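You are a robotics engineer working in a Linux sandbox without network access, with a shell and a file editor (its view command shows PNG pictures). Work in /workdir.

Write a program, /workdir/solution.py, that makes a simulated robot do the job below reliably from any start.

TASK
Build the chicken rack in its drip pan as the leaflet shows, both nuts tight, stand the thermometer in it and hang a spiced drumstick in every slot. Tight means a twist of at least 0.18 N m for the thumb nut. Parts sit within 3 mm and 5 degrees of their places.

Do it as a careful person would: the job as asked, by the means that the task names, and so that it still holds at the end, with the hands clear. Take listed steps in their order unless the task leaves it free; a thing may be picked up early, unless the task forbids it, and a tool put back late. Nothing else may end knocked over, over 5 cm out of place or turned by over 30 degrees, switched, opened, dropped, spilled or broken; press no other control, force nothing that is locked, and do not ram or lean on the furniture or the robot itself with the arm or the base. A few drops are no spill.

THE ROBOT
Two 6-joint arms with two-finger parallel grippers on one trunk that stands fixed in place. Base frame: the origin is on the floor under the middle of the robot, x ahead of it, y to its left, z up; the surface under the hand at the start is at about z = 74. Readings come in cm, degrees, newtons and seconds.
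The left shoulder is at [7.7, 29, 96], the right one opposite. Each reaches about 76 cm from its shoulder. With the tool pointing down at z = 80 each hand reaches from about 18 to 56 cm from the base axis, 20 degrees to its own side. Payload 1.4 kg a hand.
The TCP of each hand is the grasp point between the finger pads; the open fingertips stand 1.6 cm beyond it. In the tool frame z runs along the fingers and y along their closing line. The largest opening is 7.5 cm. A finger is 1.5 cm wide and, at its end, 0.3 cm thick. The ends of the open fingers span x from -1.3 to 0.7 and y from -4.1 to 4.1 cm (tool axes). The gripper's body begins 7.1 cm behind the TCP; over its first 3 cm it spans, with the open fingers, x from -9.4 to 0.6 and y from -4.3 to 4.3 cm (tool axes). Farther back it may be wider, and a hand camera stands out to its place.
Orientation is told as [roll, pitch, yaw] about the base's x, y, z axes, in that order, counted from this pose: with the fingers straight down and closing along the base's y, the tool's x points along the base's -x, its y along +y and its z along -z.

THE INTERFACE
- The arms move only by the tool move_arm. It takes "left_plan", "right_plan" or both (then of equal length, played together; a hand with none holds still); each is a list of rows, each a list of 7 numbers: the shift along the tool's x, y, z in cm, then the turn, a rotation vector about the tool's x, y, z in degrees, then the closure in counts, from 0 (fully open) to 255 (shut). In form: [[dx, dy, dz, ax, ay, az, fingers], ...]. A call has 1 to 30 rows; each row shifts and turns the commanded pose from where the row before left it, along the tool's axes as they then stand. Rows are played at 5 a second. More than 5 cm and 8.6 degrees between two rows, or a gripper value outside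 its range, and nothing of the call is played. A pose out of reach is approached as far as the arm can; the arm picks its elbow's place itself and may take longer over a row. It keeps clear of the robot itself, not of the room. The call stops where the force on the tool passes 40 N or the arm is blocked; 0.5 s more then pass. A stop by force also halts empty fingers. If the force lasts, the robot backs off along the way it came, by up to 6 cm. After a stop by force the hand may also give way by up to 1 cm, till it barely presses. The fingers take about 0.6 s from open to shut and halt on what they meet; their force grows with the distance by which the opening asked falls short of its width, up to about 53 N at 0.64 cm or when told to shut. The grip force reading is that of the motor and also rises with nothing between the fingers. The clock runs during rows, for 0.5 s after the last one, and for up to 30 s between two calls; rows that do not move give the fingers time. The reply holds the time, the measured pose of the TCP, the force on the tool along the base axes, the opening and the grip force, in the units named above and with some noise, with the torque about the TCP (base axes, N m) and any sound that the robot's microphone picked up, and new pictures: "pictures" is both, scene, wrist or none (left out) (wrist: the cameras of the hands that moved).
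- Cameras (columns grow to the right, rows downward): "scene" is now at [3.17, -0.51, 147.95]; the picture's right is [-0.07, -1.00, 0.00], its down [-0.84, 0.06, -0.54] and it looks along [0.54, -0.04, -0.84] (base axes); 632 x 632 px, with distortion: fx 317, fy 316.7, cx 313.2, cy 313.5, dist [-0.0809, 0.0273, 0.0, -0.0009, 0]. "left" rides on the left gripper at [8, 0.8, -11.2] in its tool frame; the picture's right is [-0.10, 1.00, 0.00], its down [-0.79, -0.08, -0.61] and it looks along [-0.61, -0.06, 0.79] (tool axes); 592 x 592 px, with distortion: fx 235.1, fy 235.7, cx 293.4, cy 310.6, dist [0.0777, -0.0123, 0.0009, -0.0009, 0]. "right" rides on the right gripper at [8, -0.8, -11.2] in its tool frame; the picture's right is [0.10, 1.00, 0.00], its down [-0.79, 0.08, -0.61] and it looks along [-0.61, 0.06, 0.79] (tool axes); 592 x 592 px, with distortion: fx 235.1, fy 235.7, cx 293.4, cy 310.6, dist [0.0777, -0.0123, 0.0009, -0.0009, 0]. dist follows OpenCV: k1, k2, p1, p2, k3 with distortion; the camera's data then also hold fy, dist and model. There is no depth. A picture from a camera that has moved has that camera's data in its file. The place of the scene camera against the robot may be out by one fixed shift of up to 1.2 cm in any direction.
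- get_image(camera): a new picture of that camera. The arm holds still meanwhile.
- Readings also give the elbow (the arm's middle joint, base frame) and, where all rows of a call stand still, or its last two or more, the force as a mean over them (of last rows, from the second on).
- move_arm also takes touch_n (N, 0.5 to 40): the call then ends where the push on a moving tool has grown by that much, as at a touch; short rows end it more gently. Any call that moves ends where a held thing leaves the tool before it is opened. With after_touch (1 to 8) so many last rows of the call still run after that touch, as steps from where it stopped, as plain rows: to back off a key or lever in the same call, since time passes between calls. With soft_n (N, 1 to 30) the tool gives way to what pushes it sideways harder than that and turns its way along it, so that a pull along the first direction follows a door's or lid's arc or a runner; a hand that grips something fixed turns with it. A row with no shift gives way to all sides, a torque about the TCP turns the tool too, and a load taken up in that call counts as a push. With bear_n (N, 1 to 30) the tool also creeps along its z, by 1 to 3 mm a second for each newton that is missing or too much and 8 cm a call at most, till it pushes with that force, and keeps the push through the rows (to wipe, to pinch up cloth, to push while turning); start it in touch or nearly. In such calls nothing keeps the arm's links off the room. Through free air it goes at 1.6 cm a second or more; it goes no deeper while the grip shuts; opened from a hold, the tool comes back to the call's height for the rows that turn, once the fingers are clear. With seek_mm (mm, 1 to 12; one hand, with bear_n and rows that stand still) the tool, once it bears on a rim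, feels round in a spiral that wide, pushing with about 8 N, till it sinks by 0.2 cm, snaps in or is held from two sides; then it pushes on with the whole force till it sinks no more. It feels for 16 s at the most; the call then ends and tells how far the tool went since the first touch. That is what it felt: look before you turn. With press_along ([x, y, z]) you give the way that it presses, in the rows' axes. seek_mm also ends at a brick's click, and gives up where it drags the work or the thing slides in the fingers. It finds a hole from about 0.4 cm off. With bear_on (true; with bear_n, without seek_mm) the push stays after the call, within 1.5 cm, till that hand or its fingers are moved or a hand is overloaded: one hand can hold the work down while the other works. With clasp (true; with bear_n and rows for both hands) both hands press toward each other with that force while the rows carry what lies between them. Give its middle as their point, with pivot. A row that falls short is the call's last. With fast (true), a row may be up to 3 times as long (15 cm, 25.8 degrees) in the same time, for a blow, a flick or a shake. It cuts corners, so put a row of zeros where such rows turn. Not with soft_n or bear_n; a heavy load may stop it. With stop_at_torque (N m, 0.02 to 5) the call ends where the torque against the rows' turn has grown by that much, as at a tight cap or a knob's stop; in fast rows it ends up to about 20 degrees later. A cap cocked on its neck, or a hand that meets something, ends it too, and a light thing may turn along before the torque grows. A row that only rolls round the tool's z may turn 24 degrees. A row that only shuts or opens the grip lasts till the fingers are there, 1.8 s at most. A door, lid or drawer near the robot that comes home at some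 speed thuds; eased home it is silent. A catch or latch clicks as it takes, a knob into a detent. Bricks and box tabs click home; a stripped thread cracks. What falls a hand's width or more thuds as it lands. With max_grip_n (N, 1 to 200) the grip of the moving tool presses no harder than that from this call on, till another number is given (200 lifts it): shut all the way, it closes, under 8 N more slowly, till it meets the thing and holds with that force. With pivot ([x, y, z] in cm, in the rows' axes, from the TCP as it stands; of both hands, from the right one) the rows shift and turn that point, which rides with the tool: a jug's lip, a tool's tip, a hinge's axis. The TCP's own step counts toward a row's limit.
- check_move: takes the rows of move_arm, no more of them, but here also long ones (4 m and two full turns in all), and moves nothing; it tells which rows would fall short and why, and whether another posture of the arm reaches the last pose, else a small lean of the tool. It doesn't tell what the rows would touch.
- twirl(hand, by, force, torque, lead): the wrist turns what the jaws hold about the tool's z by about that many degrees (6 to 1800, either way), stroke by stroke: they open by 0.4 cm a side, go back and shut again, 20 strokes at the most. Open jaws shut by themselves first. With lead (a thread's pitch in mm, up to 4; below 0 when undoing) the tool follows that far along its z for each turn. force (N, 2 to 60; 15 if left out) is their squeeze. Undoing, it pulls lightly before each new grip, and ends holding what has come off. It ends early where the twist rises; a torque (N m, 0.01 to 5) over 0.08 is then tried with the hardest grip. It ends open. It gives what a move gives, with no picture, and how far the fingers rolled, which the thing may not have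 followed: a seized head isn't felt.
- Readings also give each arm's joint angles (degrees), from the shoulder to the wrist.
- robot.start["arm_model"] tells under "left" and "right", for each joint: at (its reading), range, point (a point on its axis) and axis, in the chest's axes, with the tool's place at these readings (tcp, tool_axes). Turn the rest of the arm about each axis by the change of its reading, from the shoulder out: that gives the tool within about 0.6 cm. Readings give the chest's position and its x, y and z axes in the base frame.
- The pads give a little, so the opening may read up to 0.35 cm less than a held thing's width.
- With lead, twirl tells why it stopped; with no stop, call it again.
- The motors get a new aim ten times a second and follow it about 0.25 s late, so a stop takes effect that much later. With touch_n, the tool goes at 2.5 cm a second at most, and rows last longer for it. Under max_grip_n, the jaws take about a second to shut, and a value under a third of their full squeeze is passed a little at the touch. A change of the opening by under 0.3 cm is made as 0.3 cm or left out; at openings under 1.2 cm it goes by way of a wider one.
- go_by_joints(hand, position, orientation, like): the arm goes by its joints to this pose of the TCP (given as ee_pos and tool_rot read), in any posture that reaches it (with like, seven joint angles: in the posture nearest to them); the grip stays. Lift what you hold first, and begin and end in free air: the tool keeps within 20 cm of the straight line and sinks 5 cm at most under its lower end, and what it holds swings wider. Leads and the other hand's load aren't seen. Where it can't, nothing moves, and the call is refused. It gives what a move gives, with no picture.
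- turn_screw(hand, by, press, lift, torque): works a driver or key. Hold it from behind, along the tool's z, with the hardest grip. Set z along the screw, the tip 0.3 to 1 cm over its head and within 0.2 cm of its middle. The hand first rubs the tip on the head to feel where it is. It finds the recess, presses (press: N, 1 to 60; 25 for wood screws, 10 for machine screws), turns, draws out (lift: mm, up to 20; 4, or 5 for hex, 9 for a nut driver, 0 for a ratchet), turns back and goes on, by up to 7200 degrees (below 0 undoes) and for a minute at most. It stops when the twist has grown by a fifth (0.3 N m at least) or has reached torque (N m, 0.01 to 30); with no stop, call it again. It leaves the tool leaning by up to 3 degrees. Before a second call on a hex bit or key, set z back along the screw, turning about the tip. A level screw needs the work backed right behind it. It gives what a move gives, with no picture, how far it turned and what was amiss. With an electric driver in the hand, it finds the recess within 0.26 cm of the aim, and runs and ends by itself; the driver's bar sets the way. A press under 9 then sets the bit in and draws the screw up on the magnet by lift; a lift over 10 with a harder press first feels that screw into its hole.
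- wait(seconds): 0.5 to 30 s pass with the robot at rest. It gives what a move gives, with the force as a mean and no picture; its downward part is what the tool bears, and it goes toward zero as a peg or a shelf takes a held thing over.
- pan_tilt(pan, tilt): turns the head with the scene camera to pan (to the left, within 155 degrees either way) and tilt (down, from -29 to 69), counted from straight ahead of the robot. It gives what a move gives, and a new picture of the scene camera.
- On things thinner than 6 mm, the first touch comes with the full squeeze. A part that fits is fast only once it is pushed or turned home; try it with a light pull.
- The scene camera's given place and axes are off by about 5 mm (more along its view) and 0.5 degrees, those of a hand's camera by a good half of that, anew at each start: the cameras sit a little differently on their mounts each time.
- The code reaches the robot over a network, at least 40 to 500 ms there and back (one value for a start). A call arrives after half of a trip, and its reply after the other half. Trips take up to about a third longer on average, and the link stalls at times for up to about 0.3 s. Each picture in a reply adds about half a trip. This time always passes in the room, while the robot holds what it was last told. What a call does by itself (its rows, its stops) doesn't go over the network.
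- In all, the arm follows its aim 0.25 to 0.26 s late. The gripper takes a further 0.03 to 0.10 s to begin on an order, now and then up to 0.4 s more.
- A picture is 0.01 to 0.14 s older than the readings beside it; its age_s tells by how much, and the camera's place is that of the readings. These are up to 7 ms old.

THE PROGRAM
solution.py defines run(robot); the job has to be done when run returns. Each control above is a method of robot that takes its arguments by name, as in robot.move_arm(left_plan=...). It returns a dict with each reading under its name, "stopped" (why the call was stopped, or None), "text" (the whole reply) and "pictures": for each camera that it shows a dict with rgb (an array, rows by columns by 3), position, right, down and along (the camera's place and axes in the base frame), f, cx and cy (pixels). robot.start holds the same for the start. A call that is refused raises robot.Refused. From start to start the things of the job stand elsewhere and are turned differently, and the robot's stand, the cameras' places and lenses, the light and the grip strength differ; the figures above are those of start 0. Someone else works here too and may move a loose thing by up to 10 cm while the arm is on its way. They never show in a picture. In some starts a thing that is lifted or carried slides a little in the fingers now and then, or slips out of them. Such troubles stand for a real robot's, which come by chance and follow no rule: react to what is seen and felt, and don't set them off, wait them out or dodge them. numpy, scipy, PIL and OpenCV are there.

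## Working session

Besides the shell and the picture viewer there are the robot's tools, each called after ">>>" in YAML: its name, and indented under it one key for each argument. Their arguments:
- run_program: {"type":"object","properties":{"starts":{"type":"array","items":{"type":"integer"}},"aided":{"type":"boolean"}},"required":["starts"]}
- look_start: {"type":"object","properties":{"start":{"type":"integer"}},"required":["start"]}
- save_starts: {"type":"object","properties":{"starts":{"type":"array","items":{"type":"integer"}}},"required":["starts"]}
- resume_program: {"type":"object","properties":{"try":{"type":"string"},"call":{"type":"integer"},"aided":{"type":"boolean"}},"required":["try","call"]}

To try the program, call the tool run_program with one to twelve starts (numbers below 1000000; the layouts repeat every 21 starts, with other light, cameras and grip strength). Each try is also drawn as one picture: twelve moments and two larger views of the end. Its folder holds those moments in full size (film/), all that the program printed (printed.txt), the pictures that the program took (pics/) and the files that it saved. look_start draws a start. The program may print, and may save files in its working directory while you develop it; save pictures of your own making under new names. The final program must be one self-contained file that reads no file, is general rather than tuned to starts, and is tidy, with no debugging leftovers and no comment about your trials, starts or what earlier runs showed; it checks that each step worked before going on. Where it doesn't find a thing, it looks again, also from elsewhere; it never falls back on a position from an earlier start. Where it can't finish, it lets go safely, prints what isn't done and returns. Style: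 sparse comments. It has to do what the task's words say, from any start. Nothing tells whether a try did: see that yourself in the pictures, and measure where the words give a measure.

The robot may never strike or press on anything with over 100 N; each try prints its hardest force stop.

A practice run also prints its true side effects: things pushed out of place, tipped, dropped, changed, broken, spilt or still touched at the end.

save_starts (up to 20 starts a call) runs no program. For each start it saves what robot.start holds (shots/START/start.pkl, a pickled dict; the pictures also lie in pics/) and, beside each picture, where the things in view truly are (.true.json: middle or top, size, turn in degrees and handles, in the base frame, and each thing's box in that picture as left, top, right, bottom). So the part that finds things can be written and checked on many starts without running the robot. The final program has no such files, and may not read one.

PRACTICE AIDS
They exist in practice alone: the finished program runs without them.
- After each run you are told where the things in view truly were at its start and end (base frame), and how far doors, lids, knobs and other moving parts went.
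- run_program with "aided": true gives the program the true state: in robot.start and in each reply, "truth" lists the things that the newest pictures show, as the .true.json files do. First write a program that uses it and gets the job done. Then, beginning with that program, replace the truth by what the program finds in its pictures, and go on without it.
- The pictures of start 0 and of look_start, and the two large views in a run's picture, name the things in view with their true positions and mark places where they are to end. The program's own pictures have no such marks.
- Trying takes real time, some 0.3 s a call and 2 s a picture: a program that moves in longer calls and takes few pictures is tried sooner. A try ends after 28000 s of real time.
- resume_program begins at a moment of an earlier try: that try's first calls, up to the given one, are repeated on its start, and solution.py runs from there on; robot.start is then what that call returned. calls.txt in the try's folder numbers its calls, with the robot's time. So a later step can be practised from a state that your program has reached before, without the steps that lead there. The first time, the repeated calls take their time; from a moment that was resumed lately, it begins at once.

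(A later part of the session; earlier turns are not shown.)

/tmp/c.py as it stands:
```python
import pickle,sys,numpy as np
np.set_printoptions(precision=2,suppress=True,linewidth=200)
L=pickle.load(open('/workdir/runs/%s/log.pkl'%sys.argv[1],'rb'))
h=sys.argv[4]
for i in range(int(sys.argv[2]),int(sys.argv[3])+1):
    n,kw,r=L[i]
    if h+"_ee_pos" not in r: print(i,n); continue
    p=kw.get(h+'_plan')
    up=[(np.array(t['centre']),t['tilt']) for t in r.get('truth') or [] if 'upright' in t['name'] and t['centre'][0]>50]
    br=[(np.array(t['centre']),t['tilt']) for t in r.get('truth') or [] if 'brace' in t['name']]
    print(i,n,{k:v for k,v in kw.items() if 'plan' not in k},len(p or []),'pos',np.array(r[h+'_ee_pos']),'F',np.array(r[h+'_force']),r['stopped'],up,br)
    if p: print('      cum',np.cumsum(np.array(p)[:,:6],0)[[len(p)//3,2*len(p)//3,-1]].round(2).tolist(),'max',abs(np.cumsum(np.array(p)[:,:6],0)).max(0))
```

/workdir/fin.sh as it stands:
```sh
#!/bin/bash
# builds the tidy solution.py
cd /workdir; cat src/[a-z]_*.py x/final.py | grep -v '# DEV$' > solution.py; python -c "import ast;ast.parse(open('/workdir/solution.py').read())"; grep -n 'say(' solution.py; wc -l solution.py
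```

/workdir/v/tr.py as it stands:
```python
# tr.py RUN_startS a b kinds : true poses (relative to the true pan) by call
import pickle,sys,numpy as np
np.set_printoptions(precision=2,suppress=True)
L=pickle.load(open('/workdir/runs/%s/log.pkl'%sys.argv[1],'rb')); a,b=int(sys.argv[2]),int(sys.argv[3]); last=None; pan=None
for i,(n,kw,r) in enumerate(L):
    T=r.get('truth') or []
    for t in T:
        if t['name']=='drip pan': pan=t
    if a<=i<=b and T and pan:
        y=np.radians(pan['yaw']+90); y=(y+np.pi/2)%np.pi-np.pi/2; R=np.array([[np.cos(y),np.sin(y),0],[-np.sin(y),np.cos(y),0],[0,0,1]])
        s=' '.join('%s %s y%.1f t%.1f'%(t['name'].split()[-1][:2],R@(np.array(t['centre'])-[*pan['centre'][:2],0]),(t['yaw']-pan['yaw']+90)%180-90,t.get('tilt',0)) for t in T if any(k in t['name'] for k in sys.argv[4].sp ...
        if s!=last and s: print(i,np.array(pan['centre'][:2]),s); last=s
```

```bash
cd /workdir && cat src/j_look.py src/g_find.py; cat x/final.py x/frame.py
```

```text
# ---------------------------------------------------------------- looking

PARK = np.array([-50, -10, 100, 70, 90, 0.0])
LIKELY = {'table': 0.1, 'block': 0.25, 'nut': 0.4, 'thermometer': 0.5}
LARGE = ('leaflet', 'board', 'drumstick', 'pan', 'rail', 'brace', 'upright')
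SMALL = ('block', 'thermometer', 'nut')
APART = {'board': 20, 'nut': 2.5, 'drumstick': 3}


class Observer:
    def __init__(self, robot):
        self.robot = robot
        self.world = World(robot.start)
        self.arms = {h: Arm(robot, self.world, h) for h in HANDS}
        self.pan = self.world.one('pan')
        self.views = collections.deque(maxlen=5)

    def picture(self, camera):
        self.views.append(self.world.view(camera, self.robot.get_image(camera=camera)['pictures'][camera]))
        return self.views[-1]

    def look(self, cameras, *things):
        return self.world.follow([self.picture(camera) for camera in cameras], things)

    def confirm(self, cameras, *things):
        """Makes sure that the things are about where they are thought to be; tells whether all were in sight."""
        for _ in range(2):
            seen = self.look(cameras, *things)
            missing = [t for t in things if seen.get(t, 1) < SEEN]
            if not missing:
                return all(t in seen for t in things)
        for t in missing:
            t.lost = True
        raise Trouble('the %s is not where it was' % missing[0].kind)

    def park(self, arm):
        if norm((arm.q - PARK) * LEVER) > 5:
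            arm.travel(PARK)

    def free_arm(self, point):
        return min(self.arms.values(), key=lambda arm: norm(point - shoulder(arm.hand)) + 99 * bool(arm.load))

    def face(self, arm, points, near, far, lowest=35, unlike=()):
        """Brings a hand's camera to where it sees the points, if possible not along the given directions."""
        world, rng, n = self.world, self.world.rng, 6000
        points = np.reshape(points, (-1, 3))
        A = Rz(rng.uniform(0, 360, n)) @ Ry(rng.uniform(90 + lowest, 175, n)) @ Rz(rng.uniform(0, 360, n))
        distance, aside = rng.uniform(near, far, n), rng.uniform(-25, 25, n)
        eyes = points.mean(0) - distance[:, None] * A[:, :, 2]
        T = np.tile(np.eye(4), (n, 1, 1))
        T[:, :3, :3] = A @ Rx(aside) @ Ry(rng.uniform(5, 25, n))
        T[:, :3, 3] = eyes - T[:, :3, :3] @ world.mount[arm.hand][:3, 3]
        Q = arm.solve(T)
        cost = 2 * distance / near + strain(Q) + np.linalg.norm((Q - arm.q) * LEVER, axis=1) / 60 + abs(aside) / 80
        cost += sum(2.5 * (A[:, :, 2] @ unit(way)) ** 2 for way in unlike)
        best = [i for i in np.argsort(cost) if spare(Q[i]).min() > 2][:400]
        options = []
        for i in np.array(best)[arm.clearance(Q[best], load=arm.load, apart=4.5) > 2.5][:90] if best else ():
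            there = copy.copy(world)
            there.q = {**world.q, arm.hand: Q[i] - world.joint_error(arm.hand, Q[i])}
            lost = there.hidden(arm.hand, eyes[i], points + 2.2 * unit(eyes[i] - points))
            lost |= there.behind_robot(arm.hand, eyes[i], points)
            seen = apply(inv(T[i] @ world.mount[arm.hand]), points)
            options.append((cost[i] + 8 * (lost | (abs(seen[:, :2]).max(1) > 1.05 * seen[:, 2])).mean(), i))
        if options:
            arm.travel(Q[min(options)[1]])
        elif far < 60:
            self.face(arm, points, near + 5, far + 20, min(lowest, 20), unlike)
        else:
            raise Trouble('there is no place to look from')

    def accept(self, things, found, least):
        """Gives the best poses that were found to things of one kind that are still missing."""
        world, kind, balls = self.world, things[0].kind, things[0].shape.balls

        def apart(other, T):
            M = inv(world.pose(other)) @ T
            room = other.shape.distance(apply(M, balls[:, :3])) - balls[:, 3]
            return norm(M[:3, 3]) > APART.get(kind, 4) and (room > -0.8).all()

        for score, T in found:
            thing = next((t for t in things if not t.known), None)
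            if thing and score > least and all(apart(t, T) for t in world.all(kind) if t.known):
                flat = min(angle(T[2, :3], rest[2, :3]) for rest in KINDS[kind][2]) < 0.1
                if kind in ('pan', 'block'):
                    same = [T @ pose(R=Rz(a)) for a in range(0, 360, KINDS[kind][1])]
                    T = max(same, key=lambda U: U[:, 0] @ thing.local[:, 0])
                world.put(thing, T, lying(1.0, 4) if flat else np.repeat([0.7, 5], 3))

    def scan(self, views, kinds, centre=(55, 0), radius=65):
        for things in map(self.world.all, kinds):
            if not all(t.known for t in things):
                missing = next(t for t in things if not t.known)
                found = find(self.world, views, missing, centre, radius, count=6 + len(things))
                self.accept(things, found, LIKELY.get(missing.kind, 0.45))

    def tour(self, arm, points):
        """Looks at these points of the table from close by, and forgets what does not show there."""
        shares = collections.defaultdict(list)
        for point in points:
            self.face(arm, self.on_top(*point), 28, 45, 45)
            for thing, share in self.look([arm.hand]).items():
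                shares[thing].append(share)
        for thing in shares:
            if thing.kind in GRIPS and self.free_arm(thing.local[:3, 3]) is arm:
                thing.known &= bool(max(shares[thing]) > 0.25)

    def survey(self):
        world, left, right = self.world, *self.arms.values()
        for arm in self.arms.values():
            arm.travel(np.r_[min(arm.q[0], 25), PARK[1:]])
            self.park(arm)
        for t in world.things:
            t.known = False
        view = world.view('scene', self.robot.pan_tilt(pan=-4, tilt=60)['pictures']['scene'])
        self.scan([view], LARGE[:4], radius=40)
        if not self.pan.known:
            raise Trouble('the pan is not in sight')
        self.scan([view], ['table'], self.pan.local[:3, 3] + 13.5 * X, 5.5)
        self.scan([view], LARGE[4:])
        world.see(view, search=False)
        self.tour(left, ((20, 42), (25, 30), (18, 0)))
        self.park(left)
        self.views.append(view)
        self.scan(self.views, LARGE)
        self.tour(right, ((15, -5), (10, -38), (28, -42), (42, -35)))
        self.scan(self.views, LARGE + SMALL)
        world.see(self.views[-1], search=False)

    def on_top(self, x, y):
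        """A point over the table, counted from the middle of its near edge."""
        return self.world.one('table').local[:3, 3] + [x - TABLE_HALF[0], y, 2]

    def inspect(self, thing):
        """Looks at a thing closely from two sides; tells whether it is there."""
        world, along = self.world, []
        for _ in range(2):
            middle = apply(world.pose(thing), thing.shape.middle)
            arm = self.free_arm(middle)
            self.face(arm, middle, 18 + 0.5 * thing.shape.extent, 40, 40, along)
            along = [middle - world.camera(arm.hand)[0][:3, 3]]
            if self.look([arm.hand], *[self.pan] * (thing.parent is self.pan), thing).get(thing, 0) < SEEN + 0.1:
                return False
        return world.overlap(thing) < 0.6

    def overlook(self, centre, height):
        """Pictures of a part of the table from several sides, with the hand kept above a given height."""
        arm, along = self.free_arm(centre), []
        if not self.arms[arm.other].load:
            self.park(self.arms[arm.other])
        if arm.tool[2, 3] < TABLE + height + 5:
            self.park(arm)
        try:
            arm.floor = TABLE + height - 1
            for _ in range(3):
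                self.face(arm, centre + np.r_[9 * circle(7), 3 * circle(3)], 26, 42, 45, along)
                self.look([arm.hand])
                along = [centre - self.world.camera(arm.hand)[0][:3, 3]]
            self.park(arm)
        finally:
            arm.floor = 0
        self.look(['scene'])
        return list(self.views)[-4:]

    def seek(self, thing):
        """Looks for a thing about where it was last, and then all over the table."""
        world = self.world
        if thing.known and thing.parent is self.pan:
            world.unsettle(thing, 0.15)
            if self.inspect(thing):
                thing.lost = False
                return
        last = world.pose(thing)[:3, 3] * [1, 1, 0] + (TABLE + 2) * Z if thing.known else self.on_top(20, -40)
        everywhere = [self.on_top(x, y) for x in (12, 36) for y in (-38, -13, 13, 38)]
        places = [(last, 15)] * thing.known + [(p, 21) for p in sorted(everywhere, key=lambda p: norm(p - last))]
        for arm in self.arms.values():
            if not arm.load:
                self.park(arm)
        thing.known = thing.lost = thing.done = False
        for centre, radius in places:
            views = self.overlook(centre, thing.shape.high[2])
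            for guess in find(world, views, thing, centre, radius, True)[:3]:
                self.accept([thing], [guess], 0.22 if centre is last else 0.3)
                if thing.known and self.inspect(thing):
                    return
                thing.known = False
        raise Trouble('the %s cannot be found' % thing.kind)

# ---------------------------------------------------------------- finding things

# For each kind: its colour, the turn after which it looks the same, and the ways in which it can lie.
KINDS = {
    'table': (None, 0, [pose()]),
    'leaflet': ('grey', 60, [pose()]),
    'board': ('laden', 180, [pose()]),
    'drumstick': ('orange', 360, [pose(1.9 * Z, Rx(96))]),
    'pan': ('grey', 180, [pose()]),
    'rail': ('grey', 180, [pose()]),
    'brace': ('grey', 180, [pose(0.6 * Z)]),
    'upright': ('grey', 180, [pose()] + [T for a in (1, -1)
                                         for T in (pose(1.4 * Z, Ry(91.3 * a)), pose(5.1 * Z, Rx(102 * a)))]),
    'block': ('pine', 90, [pose()]),
    'thermometer': ('grey', 360, [pose(1.8 * Z, Rx(90)), pose(1.1 * Z, Rx(77)), pose(4.15 * Z, Rx(180))]),
    'nut': ('black', 0, [pose(), pose(1.8 * Z, Rx(180))] + [pose(1.46 * Z, Rz(a) @ Rx(90)) for a in range(0, 360, 45)]),
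}
ALIKE = {'grey': ('grey', 'laden', 'orange', 'black'), 'black': ('black', 'grey'), 'orange': ('orange',),
         'laden': ('laden',), 'pine': ('laden', 'orange', 'grey')}


class Template:
    """Points on, just inside and just outside the outline of a shape in one picture."""

    def __init__(self, shape, T, view, C, count):
        self.view, self.to_camera, self.middle = view, inv(C), apply(T, shape.middle)
        eye = apply(inv(T), C[:3, 3])
        E = max(shape.outline(eye), shape.outline(99 * (X + Z))[:1], key=len)
        total = np.cumsum(np.linalg.norm(E[:, 3:6], axis=1))
        E = E[np.searchsorted(total, (np.arange(count) + 0.5) / count * total[-1])]
        P = E[:, :3]
        across = unit(np.cross(E[:, 3:6], eye - P))
        across *= np.where((across * E[:, 6:9]).sum(1) < 0, -1, 1)[:, None]
        middles = (P + np.roll(P, count // 3, 0))[::2] / 2
        probes = np.r_[P + 0.6 * across, P - 1.0 * across, P - 0.5 * across, middles]
        on = np.split(shape.hides(eye, 3 * probes - 2 * eye), [count, 2 * count, 3 * count])
        inner = P - np.select(on[1:3], [0.5, 0.3], 0.16)[:, None] * across
        self.inner, self.outer = apply(T, np.r_[inner[~on[0]], middles[on[3]]]), apply(T, probes[:count][~on[0]])
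        seen = ~shape.hides(eye, P)
        self.edges = apply(T, P[seen])
        uv, along, outward = (view.project(apply(inv(C) @ T, P + d)) for d in (0, E[:, 3:6], 0.1 * across))
        normal = unit((along - uv)[:, ::-1] * [1, -1])
        self.weights = field_weights(normal * np.sign((normal * (outward - uv)).sum(1))[:, None], E[:, 9])[seen]

    def trim(self, world, thing):
        """Drops the points that are out of sight; gives the share that is left."""
        P = np.r_[self.inner, self.outer, self.edges]
        seen = self.view.inside(apply(self.to_camera, P))
        raised = np.c_[P[:, :2], np.maximum(P[:, 2], TABLE + 0.7)]
        seen &= ~world.hidden(self.view.camera, inv(self.to_camera)[:3, 3], raised, thing)
        a, b, c = np.split(seen, [len(self.inner), len(P) - len(self.edges)])
        self.inner, self.outer, self.edges, self.weights = self.inner[a], self.outer[b], self.edges[c], self.weights[c]
        return min(part.sum() / max(len(part), 1) for part in (a, b, c))

    def read(self, image, points, moves):
        """The picture's values at the points, for each shift of the shape, or each shift and turn about its middle."""
        if moves.shape[1] > 3:
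            points = (points - self.middle) @ rolled(*moves[:, 3:].T).transpose(0, 2, 1) + self.middle
        P = apply(self.to_camera, points + moves[:, None, :3])
        return self.view.at(image, self.view.project(P.astype(np.float32)))

    def contrast(self, image, moves):
        return self.read(image, self.inner, moves).mean(1) - self.read(image, self.outer, moves).mean(1)

    def sharpness(self, blur, moves):
        return (self.read(self.view.edge_field(blur), self.edges, moves) * self.weights).sum(2).mean(1)


def ground(world, P):
    """The height of the table, a board or the pan's floor under each point."""
    height = np.full(len(P), TABLE)
    for t in world.all('board') + world.all('pan'):
        if t.known:
            over = t.shape.distance(apply(inv(world.pose(t)), P) * [1, 1, 0] + 0.15 * Z) < 0
            height[over] = TABLE + (BOARD if t.kind == 'board' else FLOOR)
    return height


def on_table(world, P, inset=0.0):
    table = world.one('table')
    return (abs(apply(inv(table.local), P))[:, :2] < np.array(TABLE_HALF) - inset).all(1) | (not table.known)


def spots(world, centre, radius, step):
    line = np.arange(-radius, radius + 0.1, step)
    P = np.stack(np.meshgrid(line, line, [0]), -1).reshape(-1, 3)
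    P = P[np.linalg.norm(P, axis=1) <= radius] + [*centre[:2], TABLE]
    return P[on_table(world, P, (0, -5))]


class Finder:
    """Searches one picture for a thing that lies on the table."""

    def __init__(self, world, view, thing):
        self.world, self.view, self.thing = world.then(view), view, thing
        self.camera = self.world.camera(view.camera)[0]
        self.colour, self.period, self.rests = KINDS[thing.kind]
        self.step, self.turn = 1.0 if thing.shape.extent > 17 else 0.6, min(20, 90 / thing.shape.extent)
        self.image = self.unexplained() if self.colour else None

    def unexplained(self):
        """The map of the thing's colour, toned down where the robot or another thing accounts for it."""
        world, view = self.world, self.view
        mask = np.zeros(view.rgb.shape[:2], np.uint8)
        alike = [t for t in world.things if t.kind == 'leaflet' or KINDS[t.kind][0] in ALIKE[self.colour]]
        bodies = [(t.shape.solids[self.colour == 'black' and t.kind == 'pan':], world.pose(t))
                  for t in alike if t.known and t is not self.thing]
        bodies += [(gripper_shape(round(world.width[h], 1)).solids, world.pose(h)) for h in HANDS]
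        for solids, T in bodies + [(STAND.solids, pose())]:
            for *_, corners in solids:
                t = np.linspace(0, 1, 9 if np.ptp(corners) > 20 else 1)[:, None, None, None]
                P = apply(inv(self.camera) @ T, (corners + t * (corners[:8, None] - corners)).reshape(-1, 3))
                P = P[P[:, 2] > 0.5 * abs(P[:, :2]).max(1)]
                if len(P):
                    hull = cv2.convexHull(view.project(P).round().astype(np.int32))
                    cv2.fillConvexPoly(mask, hull, 1)
                    cv2.polylines(mask, [hull], True, 1, 2)
        return np.where(mask, 0.2 * view.colour(self.colour), view.colour(self.colour))

    def guesses(self, grid, fallen, by_edges):
        """Rough poses with their scores."""
        grid, found = grid[self.view.inside(apply(inv(self.camera), grid), -20)], []
        for rest in self.rests[:None if fallen else 1] if len(grid) else ():
            for yaw in np.arange(-self.period / 2, self.period / 2 + 0.1, self.turn):
                T = pose(grid.mean(0), Rz(yaw)) @ rest
                template = Template(self.thing.shape, T, self.view, self.camera, 48)
                if not (len(template.edges) and len(template.outer)):
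                    continue
                moves = grid - grid.mean(0)
                if by_edges:
                    scores = template.sharpness(2.5, moves)
                else:
                    moves = moves[template.read(self.image, template.inner[-2:], moves).max(1) > 0.15]
                    moves = moves[template.read(self.image, template.inner[::7], moves).mean(1) > 0.3]
                    scores = template.contrast(self.image, moves) + template.sharpness(2.5, moves)
                for _ in range(12 if len(moves) else 0):
                    best = scores.argmax()
                    found.append((scores[best], shifted(T, moves[best])))
                    scores[np.linalg.norm(moves - moves[best], axis=1) < 2] = -1
        return found


def distinct(found, count):
    picked = []
    for score, T in sorted(found, key=lambda f: -f[0]):
        if score > 0 and len(picked) < count and all(norm(gap(T, U) * np.repeat([1, 0.05], 3)) > 2 for _, U in picked):
            picked.append((score, T))
    return picked


def refine(finders, T, spread, rng):
    """The pose near T that fits all the pictures best, with its score."""
    thing, judges = finders[0].thing, []
    for f in finders:
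        template = Template(thing.shape, T, f.view, f.camera, 110)
        pixels = f.view.f[0] / norm(f.camera[:3, 3] - T[:3, 3])
        weight = template.trim(f.world, thing) ** 2 * min(1, pixels * thing.shape.extent / 20)
        judges += [(f, template, weight, pixels)] * bool(weight > 0.03)
    best, scores, n = np.zeros((1, 6)), np.zeros(1), 7 * np.count_nonzero(spread) ** 2
    for scale in (0.8, 0.5, 0.25, 0.1) if judges else ():
        moves, scores = np.r_[best, rng.choice(best, n) + rng.normal(size=(n, 6)) * spread * scale], 0
        for f, template, weight, pixels in judges:
            sharpness = template.sharpness(2.5 if scale * pixels > 2 else 1.2, moves)
            contrast = sharpness if f.image is None else template.contrast(f.image, moves)
            scores += weight * (1.4 * sharpness + 0.6 * contrast)
        best = moves[np.argsort(-scores)[:1 + n // 64]]
    middle = apply(T, thing.shape.middle)
    return (scores.max() / (sum(judge[2] for judge in judges) + 0.2),
            pose(middle + best[0, :3], rolled(*best[0, 3:])) @ pose(-middle) @ T)


def find(world, views, thing, centre, radius, fallen=False, count=8):
    """The likeliest poses of a thing with their scores, best first; a fallen thing may lean on something."""
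    finders = [Finder(world, view, thing) for view in views]
    first, found = finders[0], []
    grid = spots(world, centre, radius, first.step)
    modes = [True] if first.image is None else [False, True] if fallen and radius < 16 else [False]
    guesses = [g for f in finders for by_edges in modes for g in distinct(f.guesses(grid, fallen, by_edges), count)]
    for _, T in distinct(guesses, 3 * count):
        T = shifted(T, (ground(world, T[None, :3, 3])[0] - TABLE) * Z * bool(MASS.get(thing.kind)))
        spread = np.r_[first.step, first.step, 0, 0, 0, 0.7 * min(first.turn, first.period)]
        score, T = refine(finders, T, spread, world.rng)
        found.append((score, T))
        for size in (2, 1, 0.5) if fallen else ():
            score, T = refine(finders, T, size * np.repeat([0.8, 6 + first.turn / 3], 3), world.rng)
            sunk = TABLE - (apply(T, thing.shape.balls[:, :3])[:, 2] - thing.shape.balls[:, 3]).min()
            found.append((score - 0.07 - 0.15 * max(sunk - 0.3, 0), T))
    return distinct(found, 3 * count)


def run(robot):
    job = Job(robot)
    job.work()
    left = job.open_steps()
    print('Not done: %s (%s).' % (', '.join(left), job.trouble) if left else 'The rack is built and loaded.')

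def run(robot):
    r, j = begin(robot); t0=time.time(); w=j.world
    steps=j.steps; N=[2]; j.steps=lambda: itertools.islice(steps(),N[0]); j.looked_over=True
    hover=j.hover; offs=[]; sign=1 if int(robot.start['left_ee_pos'][0]*100)%2 else -1
    def hover2(entry,aside,*a):
        if j.hop.thing.kind=='brace' and offs: aside=sign*offs.pop()*entry()[:3,1]; say('FORCED')
        return hover(entry,aside,*a)
    j.hover=hover2; cb=j.check_brace
    def cb2(b,g):
        try: return cb(b,g)
        finally:
            T=[t for t in r.last.get('truth') or [] if 'brace' in t['name']]
            print('ok %d'%b.done,T and 'z%.1f t%d;'%(T[0]['centre'][2]-76.2,T[0]['tilt']),end=' ')
    j.check_brace=cb2
    survey=j.survey; homes={}
    def survey2():
        survey(); homes.update({t:w.pose(t) for t in w.all('upright')})
    j.survey=survey2
    try:
        j.work()
        if not j.open_steps():
            for end in (-1,1):
                t=j.post(end) if end<0 else next(u for u in w.all('upright') if u.done); t.done=False; way=from_above(homes[t]); say('STEP away')
                hop=j.plan([t],way); j.take(hop); hop.arm.shift(LIFT*Z); j.confirm([hop.arm.hand],t); j.set_down()
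            j.build()
        N[0]=3; j.build()
        for o in (.25,-.25,None):
            if not j.open_steps():
                w.one('brace').done=False; offs[:]=[o]*bool(o); j.build()
    except Exception: say(traceback.format_exc()); print(traceback.format_exc()[-100:])
    say('END',list(j.open_steps()),'sim',j.arms['right'].reply['time'],'wall',time.time()-t0); print('open:',len(j.open_steps()))
    r.save()
```

```bash
cd /workdir && ./fin.sh; cp solution.py old/final48.py; wc -l solution.py; v/lg 048_start161 0 900 | grep -n -v " see " | cut -c1-200 | tail -90
```

```text
2807 solution.py
2807 solution.py
161: 337 STEP the brace 719.0 713.8
162: 337 PLAN brace 1s left w 1.2 2.8 at [48. -2. 77.] q [39. 53. 80. 22. 109. 34.] to [48. -2. 77.] q [40. 53. 79. 23. 109. 35.] cost 0.9 1.1 4.0
166: 348 settle [0.06 -0.13 0.08] [0.1 -0.08 0.17] [-0.01 -0.01 0.11]
167: 349 jaws (0, 200) 1.1 53.8
168: 351 TEXT ['stopped in row 4 (left hand): the held thing left the tool; the commanded pose is now the measured one']
169: 351 TROUBLE stopped in row 4 (left hand): the held thing left the tool; the commanded pose is now the measured one ['fit_brace2434', 'bring2181', 'gl
176: 375 find brace 7s 0.37(44,6) 0.34(38,6) 0.34(44,10)
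179: 379 STEP the brace 813.2 832.6
184: 389 TROUBLE there is no grip on the brace ['fit_brace2434', 'bring2171', 'plan2054']
189: 403 find brace 9s 0.31(45,-10) 0.31(44,6) 0.30(40,-10)
192: 407 STEP the brace 927.2 907.7
197: 417 PLAN brace 1s right w 1.2 2.8 at [51. -9. 76.] q [28. 49. 92. 12. 104. 25.] to [48. -2. 77.] q [38. 50. 85. 20. 109. 34.] cost 1.4 1.2 5.1
201: 427 jaws (0, 200) 0.29 54.6
202: 428 TROUBLE the fingers missed the brace ['fit_brace2434', 'bring2172', 'take2098']
207: 440 find brace 11s 0.33(43,-16) 0.33(37,-16) 0.32(47,-15)
211: 446 STEP the brace 1036.9 907.7
216: 457 TROUBLE there is no grip on the brace ['fit_brace2434', 'bring2171', 'plan2054']
221: 469 find brace 8s 0.51(40,-9) 0.33(37,-16) 0.33(41,-16)
224: 475 STEP the brace 1132.0 907.7
229: 486 TROUBLE there is no grip on the brace ['fit_brace2434', 'bring2171', 'plan2054']
234: 496 find brace 8s 0.33(43,-1) 0.32(44,-15) 0.30(36,-16)
237: 501 STEP the brace 1218.0 907.7
242: 512 PLAN brace 1s right w 1.2 2.8 at [48. -2. 78.] q [27. 45. 107. -16. 79. 42.] to [48. -1. 77.] q [38. 51. 84. 20. 108. 34.] cost 2.3 1.8 6.0
246: 523 jaws (0, 200) 1.14 54.4
249: 530 FORCED
251: 533 over [0.33 0.02 0.01 -0.19 -0.78 -0.41]
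253: 536 over [0.25 0.04 -0.01 -0.29 -0.75 -0.26]
254: 537 down [0.48 0.26 -0.22 0.68 -0.87 -0.01] [-0.4 0.1 2.4] [0. 0. 1.]
255: 538 down [0.45 0.29 -0.42 0.78 -1. -0.3] [3.6 0.7 1.7] [0. 0. 1.]
256: 539 deep [0.45 0.28 -0.64 0.76 -0.96 -0.24] [2.8 0.1 1.6]
258: 541 seen [0.45 0.26 -0.06 0.86 0.74 -0.32]
260: 544 over [0.26 -0.05 -0.12 -0.39 -0.3 -0.47]
261: 545 down [0.5 0.23 -0.19 0.46 -0.94 0.03] [1.8 -0.6 1.6] [0. 0. 1.]
262: 546 stir [0.52 0.04 -0.62 0.07 -1.16 -0.53] [2.3 0.7 -0.9]
263: 547 deep [0.4 0.01 -0.93 0.05 -0.77 -0.44] [1.6 -0.8 1.6]
265: 549 seen [0.39 -0.02 -0.34 0.02 1.01 -0.44]
267: 552 over [0.48 0.05 -0.17 -0.2 -0.74 -0.17]
269: 555 over [0.28 0.06 -0.06 -0.14 -0.67 -0.43]
270: 556 down [0.52 0.27 -0.28 0.63 -1.15 -0.22] [1.9 -0.8 1.8] [0. 0. 1.]
271: 557 stir [0.53 0.05 -0.89 0.06 -1.27 -0.52] [2.9 1.1 -1.7]
272: 558 deep [0.48 0.07 -1.01 0.09 -1.09 -0.55] [-0.1 -2.2 0.6]
274: 560 seen [0.45 -0.02 -0.37 0.13 1.02 -0.31]
276: 563 over [0.3 -0.02 -0.19 -0.53 -0.56 -0.53]
278: 566 over [0.11 0.01 -0.05 -0.15 -0.49 -0.19]
279: 567 down [0.48 0.3 -0.26 0.93 -0.87 -0.02] [1.4 0.6 1.5] [0. 0. 1.]
280: 568 stir [0.53 0.04 -0.65 -0.13 -0.96 -0.33] [1.7 0.1 -1.6]
281: 569 deep [0.49 0.17 -0.81 0.29 -0.83 -0.24] [2.2 -1. 0.7]
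283: 571 seen [0.45 0.12 -0.07 0.3 1.39 -0.03]
285: 574 over [0.35 0.12 -0.18 -0.16 -0.63 -0.14]
287: 577 over [0.21 0.12 -0.08 -0.11 -0.48 -0.36]
288: 578 down [0.52 0.29 -0.33 0.48 -1.18 0.] [1.7 -0.8 1.8] [0. 0. 1.]
289: 579 stir [0.3 -0.01 -0.97 -0.5 -0.98 -0.82] [1.3 -3.2 -0.9]
290: 580 deep [0.27 -0.01 -0.96 -0.17 -0.78 -0.11] [0.3 -1.8 0.4]
292: 582 seen [0.35 -0.03 -0.32 -0.1 1.49 -0.38]
294: 585 over [0.35 0.04 -0.17 0.07 -0.64 -0.13]
296: 588 over [0.24 0.05 -0.07 0.11 -0.51 -0.24]
297: 589 down [0.52 0.29 -0.23 0.88 -1.15 -0.22] [2.2 -1.2 2.5] [0. 0. 1.]
298: 590 stir [0.44 0.1 -0.67 0.2 -1.13 -0.75] [1.9 2.1 -1.4]
299: 591 deep [0.39 0.09 -0.91 0.08 -0.58 -0.22] [0.3 -1.8 -0.8]
301: 593 seen [0.41 0.04 -0.41 0.17 0.93 -0.27]
303: 596 over [-0.26 -0.29 0.2 -0.83 0.54 0.12]
305: 599 over [-0.25 -0.11 0.22 -0.31 0.87 0.33]
306: 600 down [-0.23 -0. -0.21 -0.22 0.66 0.37] [-0.1 0.2 2.1] [0. 0. 1.]
307: 601 stir [-0.25 -0.14 -0.78 -0.56 0.22 -0.23] [-0.6 -2.2 0.6]
308: 602 deep [-0.18 -0.14 -0.86 -0.22 0.57 0.63] [-2.2 -0.8 1.2]
310: 604 seen [-0.22 -0.11 0.7 0.03 5.56 0.72]
311: 604 TROUBLE the brace did not go in ['fit_brace2447', 'seat2349']
313: 613 touched 134 [1.25 0.5 1.95] [-0.9 0.5 5.4] 128.0
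315: 618 STEP the brace 1442.7 1276.3
324: 643 find upright 15s 0.34(17,-1) 0.34(30,-1) 0.23(25,-1) 0.20(29,-3)
327: 647 TROUBLE the upright has left its place ['fit_brace2430', 'review2374']
328: 647 STEP the near upright 1556.1 1484.1
329: 647 DETOUR upright 2s right w 2.2 3.8 at [26. -2. 78.] q [43. 59. 74. 70. 74. 40.] to [57. -44. 86.] q [-26. 49. 122. -77. 54. -2.] cost 1.4 2.1 7.6
334: 655 TROUBLE the upright is not where it was ['fit_upright2411', 'bring2172', 'take2090', 'confirm1796']
339: 668 find upright 13s 0.41(17,-1) 0.38(28,-1) 0.22(21,-1) 0.18(19,-1)
343: 675 STEP the near upright 1641.3 1484.1
344: 675 DETOUR upright 3s left w 2.2 3.8 at [20. -1. 82.] q [58. 28. 108. 43. 90. 58.] to [42. 42. 86.] q [6. 38. 121. 13. 154. -98.] cost 1.7 1.2 6.0
348: 687 jaws (0, 200) 2.16 53.7
352: 699 PLAN upright 0s left w 4.0 5.6 at [41. 43. 88.] q [-17. 23. 102. 45. 112. 62.] to [29. -1. 88.] q [56. 21. 102. 43. 109. 54.] cost 0.6 0.7 1.8
356: 710 jaws (0, 200) 3.87 53.6
360: 722 over [0.01 -0.13 -0.14 -0.07 0.12 0.13]
361: 724 settle [0.01 -0.13 -0.14] [0.03 -0.12 -0.07] [0.03 -0.03 -0.08]
362: 725 down [0.21 -0.3 0.06 -0.21 -0.19 -0.08] [-0.4 0.6 4.2] [0. 0. 1.]
363: 726 stir [-0.05 -0.38 0.02 -0.55 0.18 -0.12] [-1. 2. -0.6]
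364: 727 down [0.05 -0.43 -0. -0.59 0.04 -0.15] [-0.5 0.8 3.8] [0. 0. 1.]
366: 730 over [0.12 0.12 -0.07 -0.01 0.03 0.32]
367: 732 down [0.09 0.01 -0.46 0.01 -0.19 0.04] [-0.8 -0.2 -1.4] [0. 0. 1.]
369: 734 seen [0.04 -0. -0.48 -0. -0.08 -0.02]
371: 740 left [-0.05 0.06 -0.01] [-0.03 0.06 -0.03] [-0.03 0.07 -0.02]
372: 745 END ['the brace'] sim 1796.8 wall 2185.1038353443146
```

```bash
cd /workdir && python v/tr.py 048_start161 335 660 upright,brace | cut -c1-200 | awk 'NR%1==0' | head -70; v/py /tmp/c.py 048_start161 348 353 left
```

```text
335 [42.6 -1.2] up [13.5 -0.1 82.6] y0.0 t0.0 up [-13.4   0.1  82.6] y0.0 t0.0 br [ 0.1  0.1 76.2] y0.0 t0.0
349 [42.6 -1.2] up [13.5  0.  82.6] y0.0 t0.0 up [-13.4   0.1  82.6] y0.0 t0.0 br [ 0.1  0.1 76.2] y0.0 t0.0
350 [42.6 -1.2] up [13.5  0.  82.6] y0.0 t0.0 up [-13.4   0.1  82.6] y0.0 t0.0 br [ 0.1  0.1 77.9] y0.0 t0.0
351 [42.6 -1.2] up [13.5  0.  82.6] y0.0 t0.0 up [-13.4   0.1  82.6] y0.0 t0.0 br [ 0.1  0.  76.9] y0.0 t52.0
427 [42.6 -1. ] up [13.4  0.1 82.6] y0.0 t0.0 up [-13.5   0.   82.6] y0.0 t0.0 br [ 0.1  0.  76.9] y0.0 t51.0
523 [42.6 -1. ] up [13.4  0.1 82.6] y0.0 t0.0 up [-13.5   0.   82.6] y0.0 t0.0 br [ 0.1 -0.1 76.9] y0.0 t56.0
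524 [42.6 -1. ] up [13.4  0.1 82.6] y0.0 t0.0 up [-13.5   0.   82.6] y0.0 t0.0 br [ 0.1 -0.1 78.7] y0.0 t55.0
525 [42.6 -1. ] up [13.4  0.1 82.6] y0.0 t0.0 up [-13.5   0.   82.6] y0.0 t0.0 br [-0.1  0.2 78.3] y-58.0 t89.0
526 [42.6 -1. ] up [13.4  0.1 82.6] y0.0 t0.0 up [-13.5   0.   82.6] y0.0 t0.0 br [-0.1  0.2 78.3] y-62.0 t89.0
527 [42.6 -1. ] up [13.4  0.1 82.6] y0.0 t0.0 up [-13.5   0.   82.6] y0.0 t1.0 br [-0.2  0.1 78.3] y-70.0 t90.0
528 [42.6 -1. ] up [13.4  0.1 82.6] y0.0 t0.0 up [-13.6   0.   82.6] y0.0 t1.0 br [-0.2  0.2 78.3] y-74.0 t90.0
530 [42.6 -1. ] up [13.4  0.1 82.6] y0.0 t0.0 up [-13.6   0.   82.6] y0.0 t1.0 br [-0.2  0.2 78.3] y-75.0 t90.0
531 [42.6 -1. ] up [13.4  0.1 82.6] y0.0 t0.0 up [-13.9   0.   82.7] y0.0 t3.0 br [-0.3  0.2 78.5] y-68.0 t89.0
532 [42.6 -1. ] up [13.4  0.1 82.6] y0.0 t0.0 up [-13.9   0.   82.7] y0.0 t3.0 br [-0.3  0.2 78.6] y-67.0 t88.0
533 [42.6 -1. ] up [13.4  0.1 82.6] y0.0 t0.0 up [-13.9   0.   82.7] y0.0 t3.0 br [-0.3  0.3 78.6] y-67.0 t88.0
534 [42.6 -1. ] up [13.4  0.1 82.6] y0.0 t0.0 up [-14.    0.   82.7] y0.0 t4.0 br [-0.3  0.3 78.5] y-65.0 t88.0
537 [42.6 -1. ] up [13.4  0.1 82.6] y0.0 t0.0 up [-13.5   0.   82.6] y0.0 t0.0 br [-0.1  0.3 78. ] y-51.0 t88.0
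538 [42.6 -1. ] up [13.4  0.1 82.6] y0.0 t0.0 up [-13.5   0.   82.6] y0.0 t0.0 br [-0.1  0.2 77.8] y-47.0 t88.0
539 [42.6 -1. ] up [13.4  0.1 82.6] y0.0 t0.0 up [-13.5   0.   82.6] y0.0 t0.0 br [-0.1  0.2 77.7] y-40.0 t88.0
540 [42.6 -1. ] up [13.4  0.1 82.6] y0.0 t0.0 up [-13.5   0.   82.6] y0.0 t0.0 br [-0.1  0.2 77.7] y-39.0 t88.0
542 [42.6 -1. ] up [13.4  0.1 82.6] y0.0 t0.0 up [-14.2   0.   82.7] y0.0 t5.0 br [-0.4  0.  78.3] y-65.0 t89.0
543 [42.6 -1. ] up [13.4  0.1 82.6] y0.0 t0.0 up [-14.2   0.   82.7] y0.0 t5.0 br [-0.4  0.  78.3] y-66.0 t89.0
545 [42.6 -1. ] up [13.4  0.1 82.6] y0.0 t0.0 up [-13.5   0.   82.6] y0.0 t0.0 br [-0.1  0.3 78. ] y-55.0 t88.0
546 [42.6 -1. ] up [13.4  0.1 82.6] y0.0 t0.0 up [-13.5   0.   82.6] y0.0 t0.0 br [-0.1 -0.1 77.7] y-49.0 t88.0
547 [42.6 -1. ] up [13.4  0.1 82.6] y0.0 t0.0 up [-13.7   0.   82.6] y0.0 t2.0 br [-0.2 -0.1 77.4] y-45.0 t88.0
550 [42.6 -1. ] up [13.4  0.1 82.6] y0.0 t0.0 up [-13.6   0.   82.6] y0.0 t1.0 br [-0.2  0.  78.3] y-65.0 t89.0
553 [42.6 -1. ] up [13.4  0.1 82.6] y0.0 t0.0 up [-14.    0.   82.7] y0.0 t4.0 br [-0.3  0.  78.4] y-63.0 t88.0
554 [42.6 -1. ] up [13.4  0.1 82.6] y0.0 t0.0 up [-14.1   0.   82.7] y0.0 t4.0 br [-0.4  0.  78.4] y-63.0 t88.0
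556 [42.6 -1. ] up [13.4  0.1 82.6] y0.0 t0.0 up [-13.5   0.   82.6] y0.0 t0.0 br [-0.1  0.3 78. ] y-50.0 t87.0
557 [42.5 -1. ] up [13.5  0.1 82.6] y0.0 t0.0 up [-13.4  -0.1  82.6] y0.0 t0.0 br [-0.1 -0.1 77.4] y-43.0 t88.0
558 [42.5 -1. ] up [13.5  0.1 82.6] y0.0 t0.0 up [-13.5  -0.1  82.6] y0.0 t1.0 br [-0.1  0.  77.3] y-40.0 t88.0
560 [42.5 -1. ] up [13.5  0.1 82.6] y0.0 t0.0 up [-13.5  -0.1  82.6] y0.0 t1.0 br [-0.1  0.  77.3] y-39.0 t88.0
561 [42.5 -1. ] up [13.5  0.1 82.6] y0.0 t0.0 up [-13.9  -0.1  82.7] y0.0 t4.0 br [-0.2  0.  78.3] y-65.0 t89.0
564 [42.5 -1. ] up [13.5  0.1 82.6] y0.0 t0.0 up [-14.6  -0.1  82.7] y0.0 t9.0 br [-0.4  0.1 78.4] y-56.0 t88.0
566 [42.5 -1. ] up [13.5  0.1 82.6] y0.0 t0.0 up [-14.6  -0.1  82.7] y0.0 t9.0 br [-0.4  0.1 78.4] y-55.0 t88.0
567 [42.5 -1. ] up [13.5  0.1 82.6] y0.0 t0.0 up [-13.4   0.   82.6] y0.0 t0.0 br [-0.1  0.3 77.9] y-40.0 t87.0
568 [42.5 -1. ] up [13.5  0.1 82.6] y0.0 t0.0 up [-13.4   0.   82.6] y0.0 t0.0 br [-0.1  0.  77.6] y-35.0 t88.0
569 [42.5 -1. ] up [13.5  0.1 82.6] y0.0 t0.0 up [-13.4   0.   82.6] y0.0 t0.0 br [-0.1  0.2 77.5] y-23.0 t88.0
570 [42.5 -1. ] up [13.5  0.1 82.6] y0.0 t0.0 up [-13.4   0.   82.6] y0.0 t0.0 br [-0.1  0.2 77.5] y-22.0 t87.0
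572 [42.5 -1. ] up [13.5  0.1 82.6] y0.0 t0.0 up [-13.8   0.   82.6] y0.0 t3.0 br [-0.2  0.2 78.3] y-54.0 t88.0
574 [42.5 -1. ] up [13.5  0.1 82.6] y0.0 t0.0 up [-13.8   0.   82.7] y0.0 t3.0 br [-0.2  0.2 78.3] y-54.0 t88.0
575 [42.5 -1. ] up [13.5  0.1 82.6] y0.0 t0.0 up [-14.3   0.   82.7] y0.0 t6.0 br [-0.3  0.1 78.3] y-53.0 t88.0
577 [42.5 -1. ] up [13.5  0.1 82.6] y0.0 t0.0 up [-14.3   0.   82.7] y0.0 t6.0 br [-0.3  0.1 78.3] y-52.0 t88.0
578 [42.5 -1. ] up [13.5  0.1 82.6] y0.0 t0.0 up [-13.4   0.   82.6] y0.0 t0.0 br [-0.1  0.4 77.9] y-43.0 t87.0
579 [42.5 -1. ] up [13.5  0.1 82.6] y0.0 t0.0 up [-13.6  -0.1  82.6] y0.0 t1.0 br [-0.1 -0.3 77.4] y-35.0 t88.0
580 [42.5 -1. ] up [13.5  0.1 82.6] y0.0 t0.0 up [-13.7  -0.1  82.6] y0.0 t2.0 br [-0.2 -0.1 77.4] y-26.0 t88.0
581 [42.5 -1. ] up [13.5  0.1 82.6] y0.0 t0.0 up [-13.6   0.   82.6] y0.0 t1.0 br [-0.1 -0.1 77.3] y-24.0 t88.0
582 [42.5 -1. ] up [13.5  0.1 82.6] y0.0 t0.0 up [-13.6   0.   82.6] y0.0 t1.0 br [-0.1 -0.1 77.3] y-23.0 t88.0
583 [42.5 -1. ] up [13.5  0.1 82.6] y0.0 t0.0 up [-13.8   0.   82.7] y0.0 t3.0 br [-0.2  0.  78.3] y-53.0 t88.0
584 [42.5 -1. ] up [13.5  0.1 82.6] y0.0 t0.0 up [-13.9   0.   82.7] y0.0 t3.0 br [-0.2  0.  78.3] y-53.0 t88.0
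586 [42.5 -1. ] up [13.5  0.1 82.6] y0.0 t0.0 up [-14.2   0.   82.7] y0.0 t6.0 br [-0.3  0.  78.4] y-52.0 t88.0
587 [42.5 -1. ] up [13.5  0.1 82.6] y0.0 t0.0 up [-14.3   0.   82.7] y0.0 t6.0 br [-0.4  0.  78.4] y-52.0 t88.0
589 [42.5 -1. ] up [13.5  0.1 82.6] y0.0 t0.0 up [-13.5   0.   82.6] y0.0 t0.0 br [-0.1  0.3 78. ] y-44.0 t87.0
590 [42.5 -1. ] up [13.5  0.1 82.6] y0.0 t0.0 up [-13.6   0.   82.6] y0.0 t1.0 br [-0.1 -0.1 77.6] y-41.0 t87.0
591 [42.5 -1. ] up [13.5  0.1 82.6] y0.0 t0.0 up [-13.7   0.   82.6] y0.0 t2.0 br [-0.2  0.  77.3] y-34.0 t88.0
594 [42.5 -1. ] up [13.5  0.1 82.6] y0.0 t0.0 up [-16.    0.   82.6] y0.0 t19.0 br [-0.8  0.  78.4] y-60.0 t88.0
595 [42.5 -1. ] up [13.5  0.1 82.6] y0.0 t0.0 up [-17.7  -0.1  82. ] y0.0 t33.0 br [-0.9  0.  78.3] y-61.0 t89.0
596 [42.5 -1. ] up [13.5  0.1 82.6] y0.0 t0.0 up [-19.4  -0.1  79.9] y0.0 t58.0 br [-0.9  0.  78.4] y-56.0 t89.0
597 [42.5 -1. ] up [13.5  0.1 82.6] y0.0 t0.0 up [-19.4  -0.1  79.8] y0.0 t59.0 br [-0.9  0.2 78.4] y-40.0 t88.0
598 [42.5 -1. ] up [13.5  0.1 82.6] y0.0 t0.0 up [-19.4  -0.1  79.8] y0.0 t59.0 br [-0.9  0.2 78.4] y-39.0 t88.0
600 [42.5 -1. ] up [13.5  0.1 82.6] y0.0 t0.0 up [-19.4  -0.1  79.8] y0.0 t59.0 br [-0.8  0.2 77.9] y23.0 t88.0
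601 [42.5 -1. ] up [13.5  0.1 82.6] y0.0 t0.0 up [-19.4  -0.1  79.8] y0.0 t59.0 br [-0.8 -0.2 77.6] y55.0 t88.0
602 [42.5 -1. ] up [13.5  0.1 82.6] y0.0 t0.0 up [-19.4  -0.1  79.8] y0.0 t59.0 br [-0.8  0.1 77.5] y56.0 t88.0
605 [42.5 -1. ] up [13.5  0.1 82.6] y0.0 t0.0 up [-19.4  -0.1  79.8] y0.0 t59.0 br [-0.8  0.1 77.4] y55.0 t88.0
606 [42.5 -1. ] up [13.5  0.1 82.6] y0.0 t0.0 up [-19.4  -0.1  79.8] y0.0 t59.0 br [-0.8  0.  80.8] y-83.0 t89.0
607 [42.5 -1. ] up [13.5  0.1 82.6] y0.0 t0.0 up [-19.4  -0.1  79.8] y0.0 t59.0 br [-1.   1.7 80.8] y-73.0 t88.0
608 [42.5 -1. ] up [13.5  0.1 82.6] y0.0 t0.0 up [-19.   -0.1  79.2] y0.0 t64.0 br [ 0.5  1.9 80.7] y-72.0 t89.0
609 [42.5 -1. ] up [13.5  0.1 82.6] y0.0 t0.0 up [-19.   -0.1  79.2] y0.0 t64.0 br [ 4.5  2.8 92.5] y-64.0 t83.0
610 [42.5 -1. ] up [13.5  0.1 82.6] y0.0 t0.0 up [-19.   -0.1  79.2] y0.0 t64.0 br [ 11.2 -17.3  98.9] y69.0 t97.0
611 [42.5 -1. ] up [13.5  0.1 82.6] y0.0 t0.0 up [-19.   -0.1  79.2] y0.0 t64.0 br [ -5.8 -33.1  84.7] y-84.0 t88.0
348 move_arm {} 9 pos [48.09 -1.09 77.38] F [ 0.7  0.2 -0.1] None [(array([56.1, -1.3, 82.6]), 0)] [(array([42.7, -1.1, 76.2]), 0)]
      cum [[0.93, 0.76, -0.26, -0.95, 2.55, 2.29], [0.14, -0.06, -0.14, 0.45, 0.76, -0.64], [0.07, -0.14, -0.13, 0.59, 0.59, -0.93]] max [0.93 0.76 0.26 0.95 2.55 2.29]
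349 move_arm {'max_grip_n': 200} 1 pos [48.15 -1.11 77.41] F [1.5 0.9 0. ] None [(array([56.1, -1.2, 82.6]), 0)] [(array([42.7, -1.1, 76.2]), 0)]
      cum [[0.0, 0.0, 0.0, 0.0, 0.0, 0.0], [0.0, 0.0, 0.0, 0.0, 0.0, 0.0], [0.0, 0.0, 0.0, 0.0, 0.0, 0.0]] max [0. 0. 0. 0. 0. 0.]
350 move_arm {} 6 pos [48.21 -1.04 79.21] F [ 0.2  0.7 -1.8] None [(array([56.1, -1.2, 82.6]), 0)] [(array([42.7, -1.1, 77.9]), 0)]
      cum [[-2.38, -0.53, -2.49, 1.08, -1.15, -0.09], [-2.73, -0.52, -3.0, 1.08, -1.14, -0.08], [-2.73, -0.52, -3.0, 1.08, -1.14, -0.08]] max [2.73 0.54 3.   1.09 1.16 0.1 ]
351 move_arm {} 4 pos [48.37 -1.22 79.43] F [-2.7  1.7  0.2] stopped in row 4 (left hand): the held thing left the tool; the commanded pose is now the measured one [(array([56.1, -1.2, 82.6]), 0)] [(array([42.7, -1.2, 76.9]), 52)]
      cum [[2.18, 0.95, 2.15, -1.56, 4.18, 1.51], [2.18, 0.94, 2.17, -1.59, 4.59, 1.71], [2.18, 0.94, 2.17, -1.59, 4.59, 1.71]] max [2.2  0.95 2.17 1.59 4.59 1.71]
352 move_arm {} 2 pos [48.33 -1.31 79.47] F [-0.7  0.3 -0.4] None [(array([56.1, -1.2, 82.6]), 0)] [(array([42.7, -1.2, 76.9]), 52)]
      cum [[0.0, 0.0, 0.0, 0.0, 0.0, 0.0], [0.0, 0.0, 0.0, 0.0, 0.0, 0.0], [0.0, 0.0, 0.0, 0.0, 0.0, 0.0]] max [0. 0. 0. 0. 0. 0.]
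353 move_arm {'max_grip_n': 200} 1 pos [48.33 -1.3  79.47] F [ 0.7 -0.4 -0.6] None [(array([56.1, -1.2, 82.6]), 0)] [(array([42.7, -1.2, 76.9]), 52)]
      cum [[0.0, 0.0, 0.0, 0.0, 0.0, 0.0], [0.0, 0.0, 0.0, 0.0, 0.0, 0.0], [0.0, 0.0, 0.0, 0.0, 0.0, 0.0]] max [0. 0. 0. 0. 0. 0.]
```

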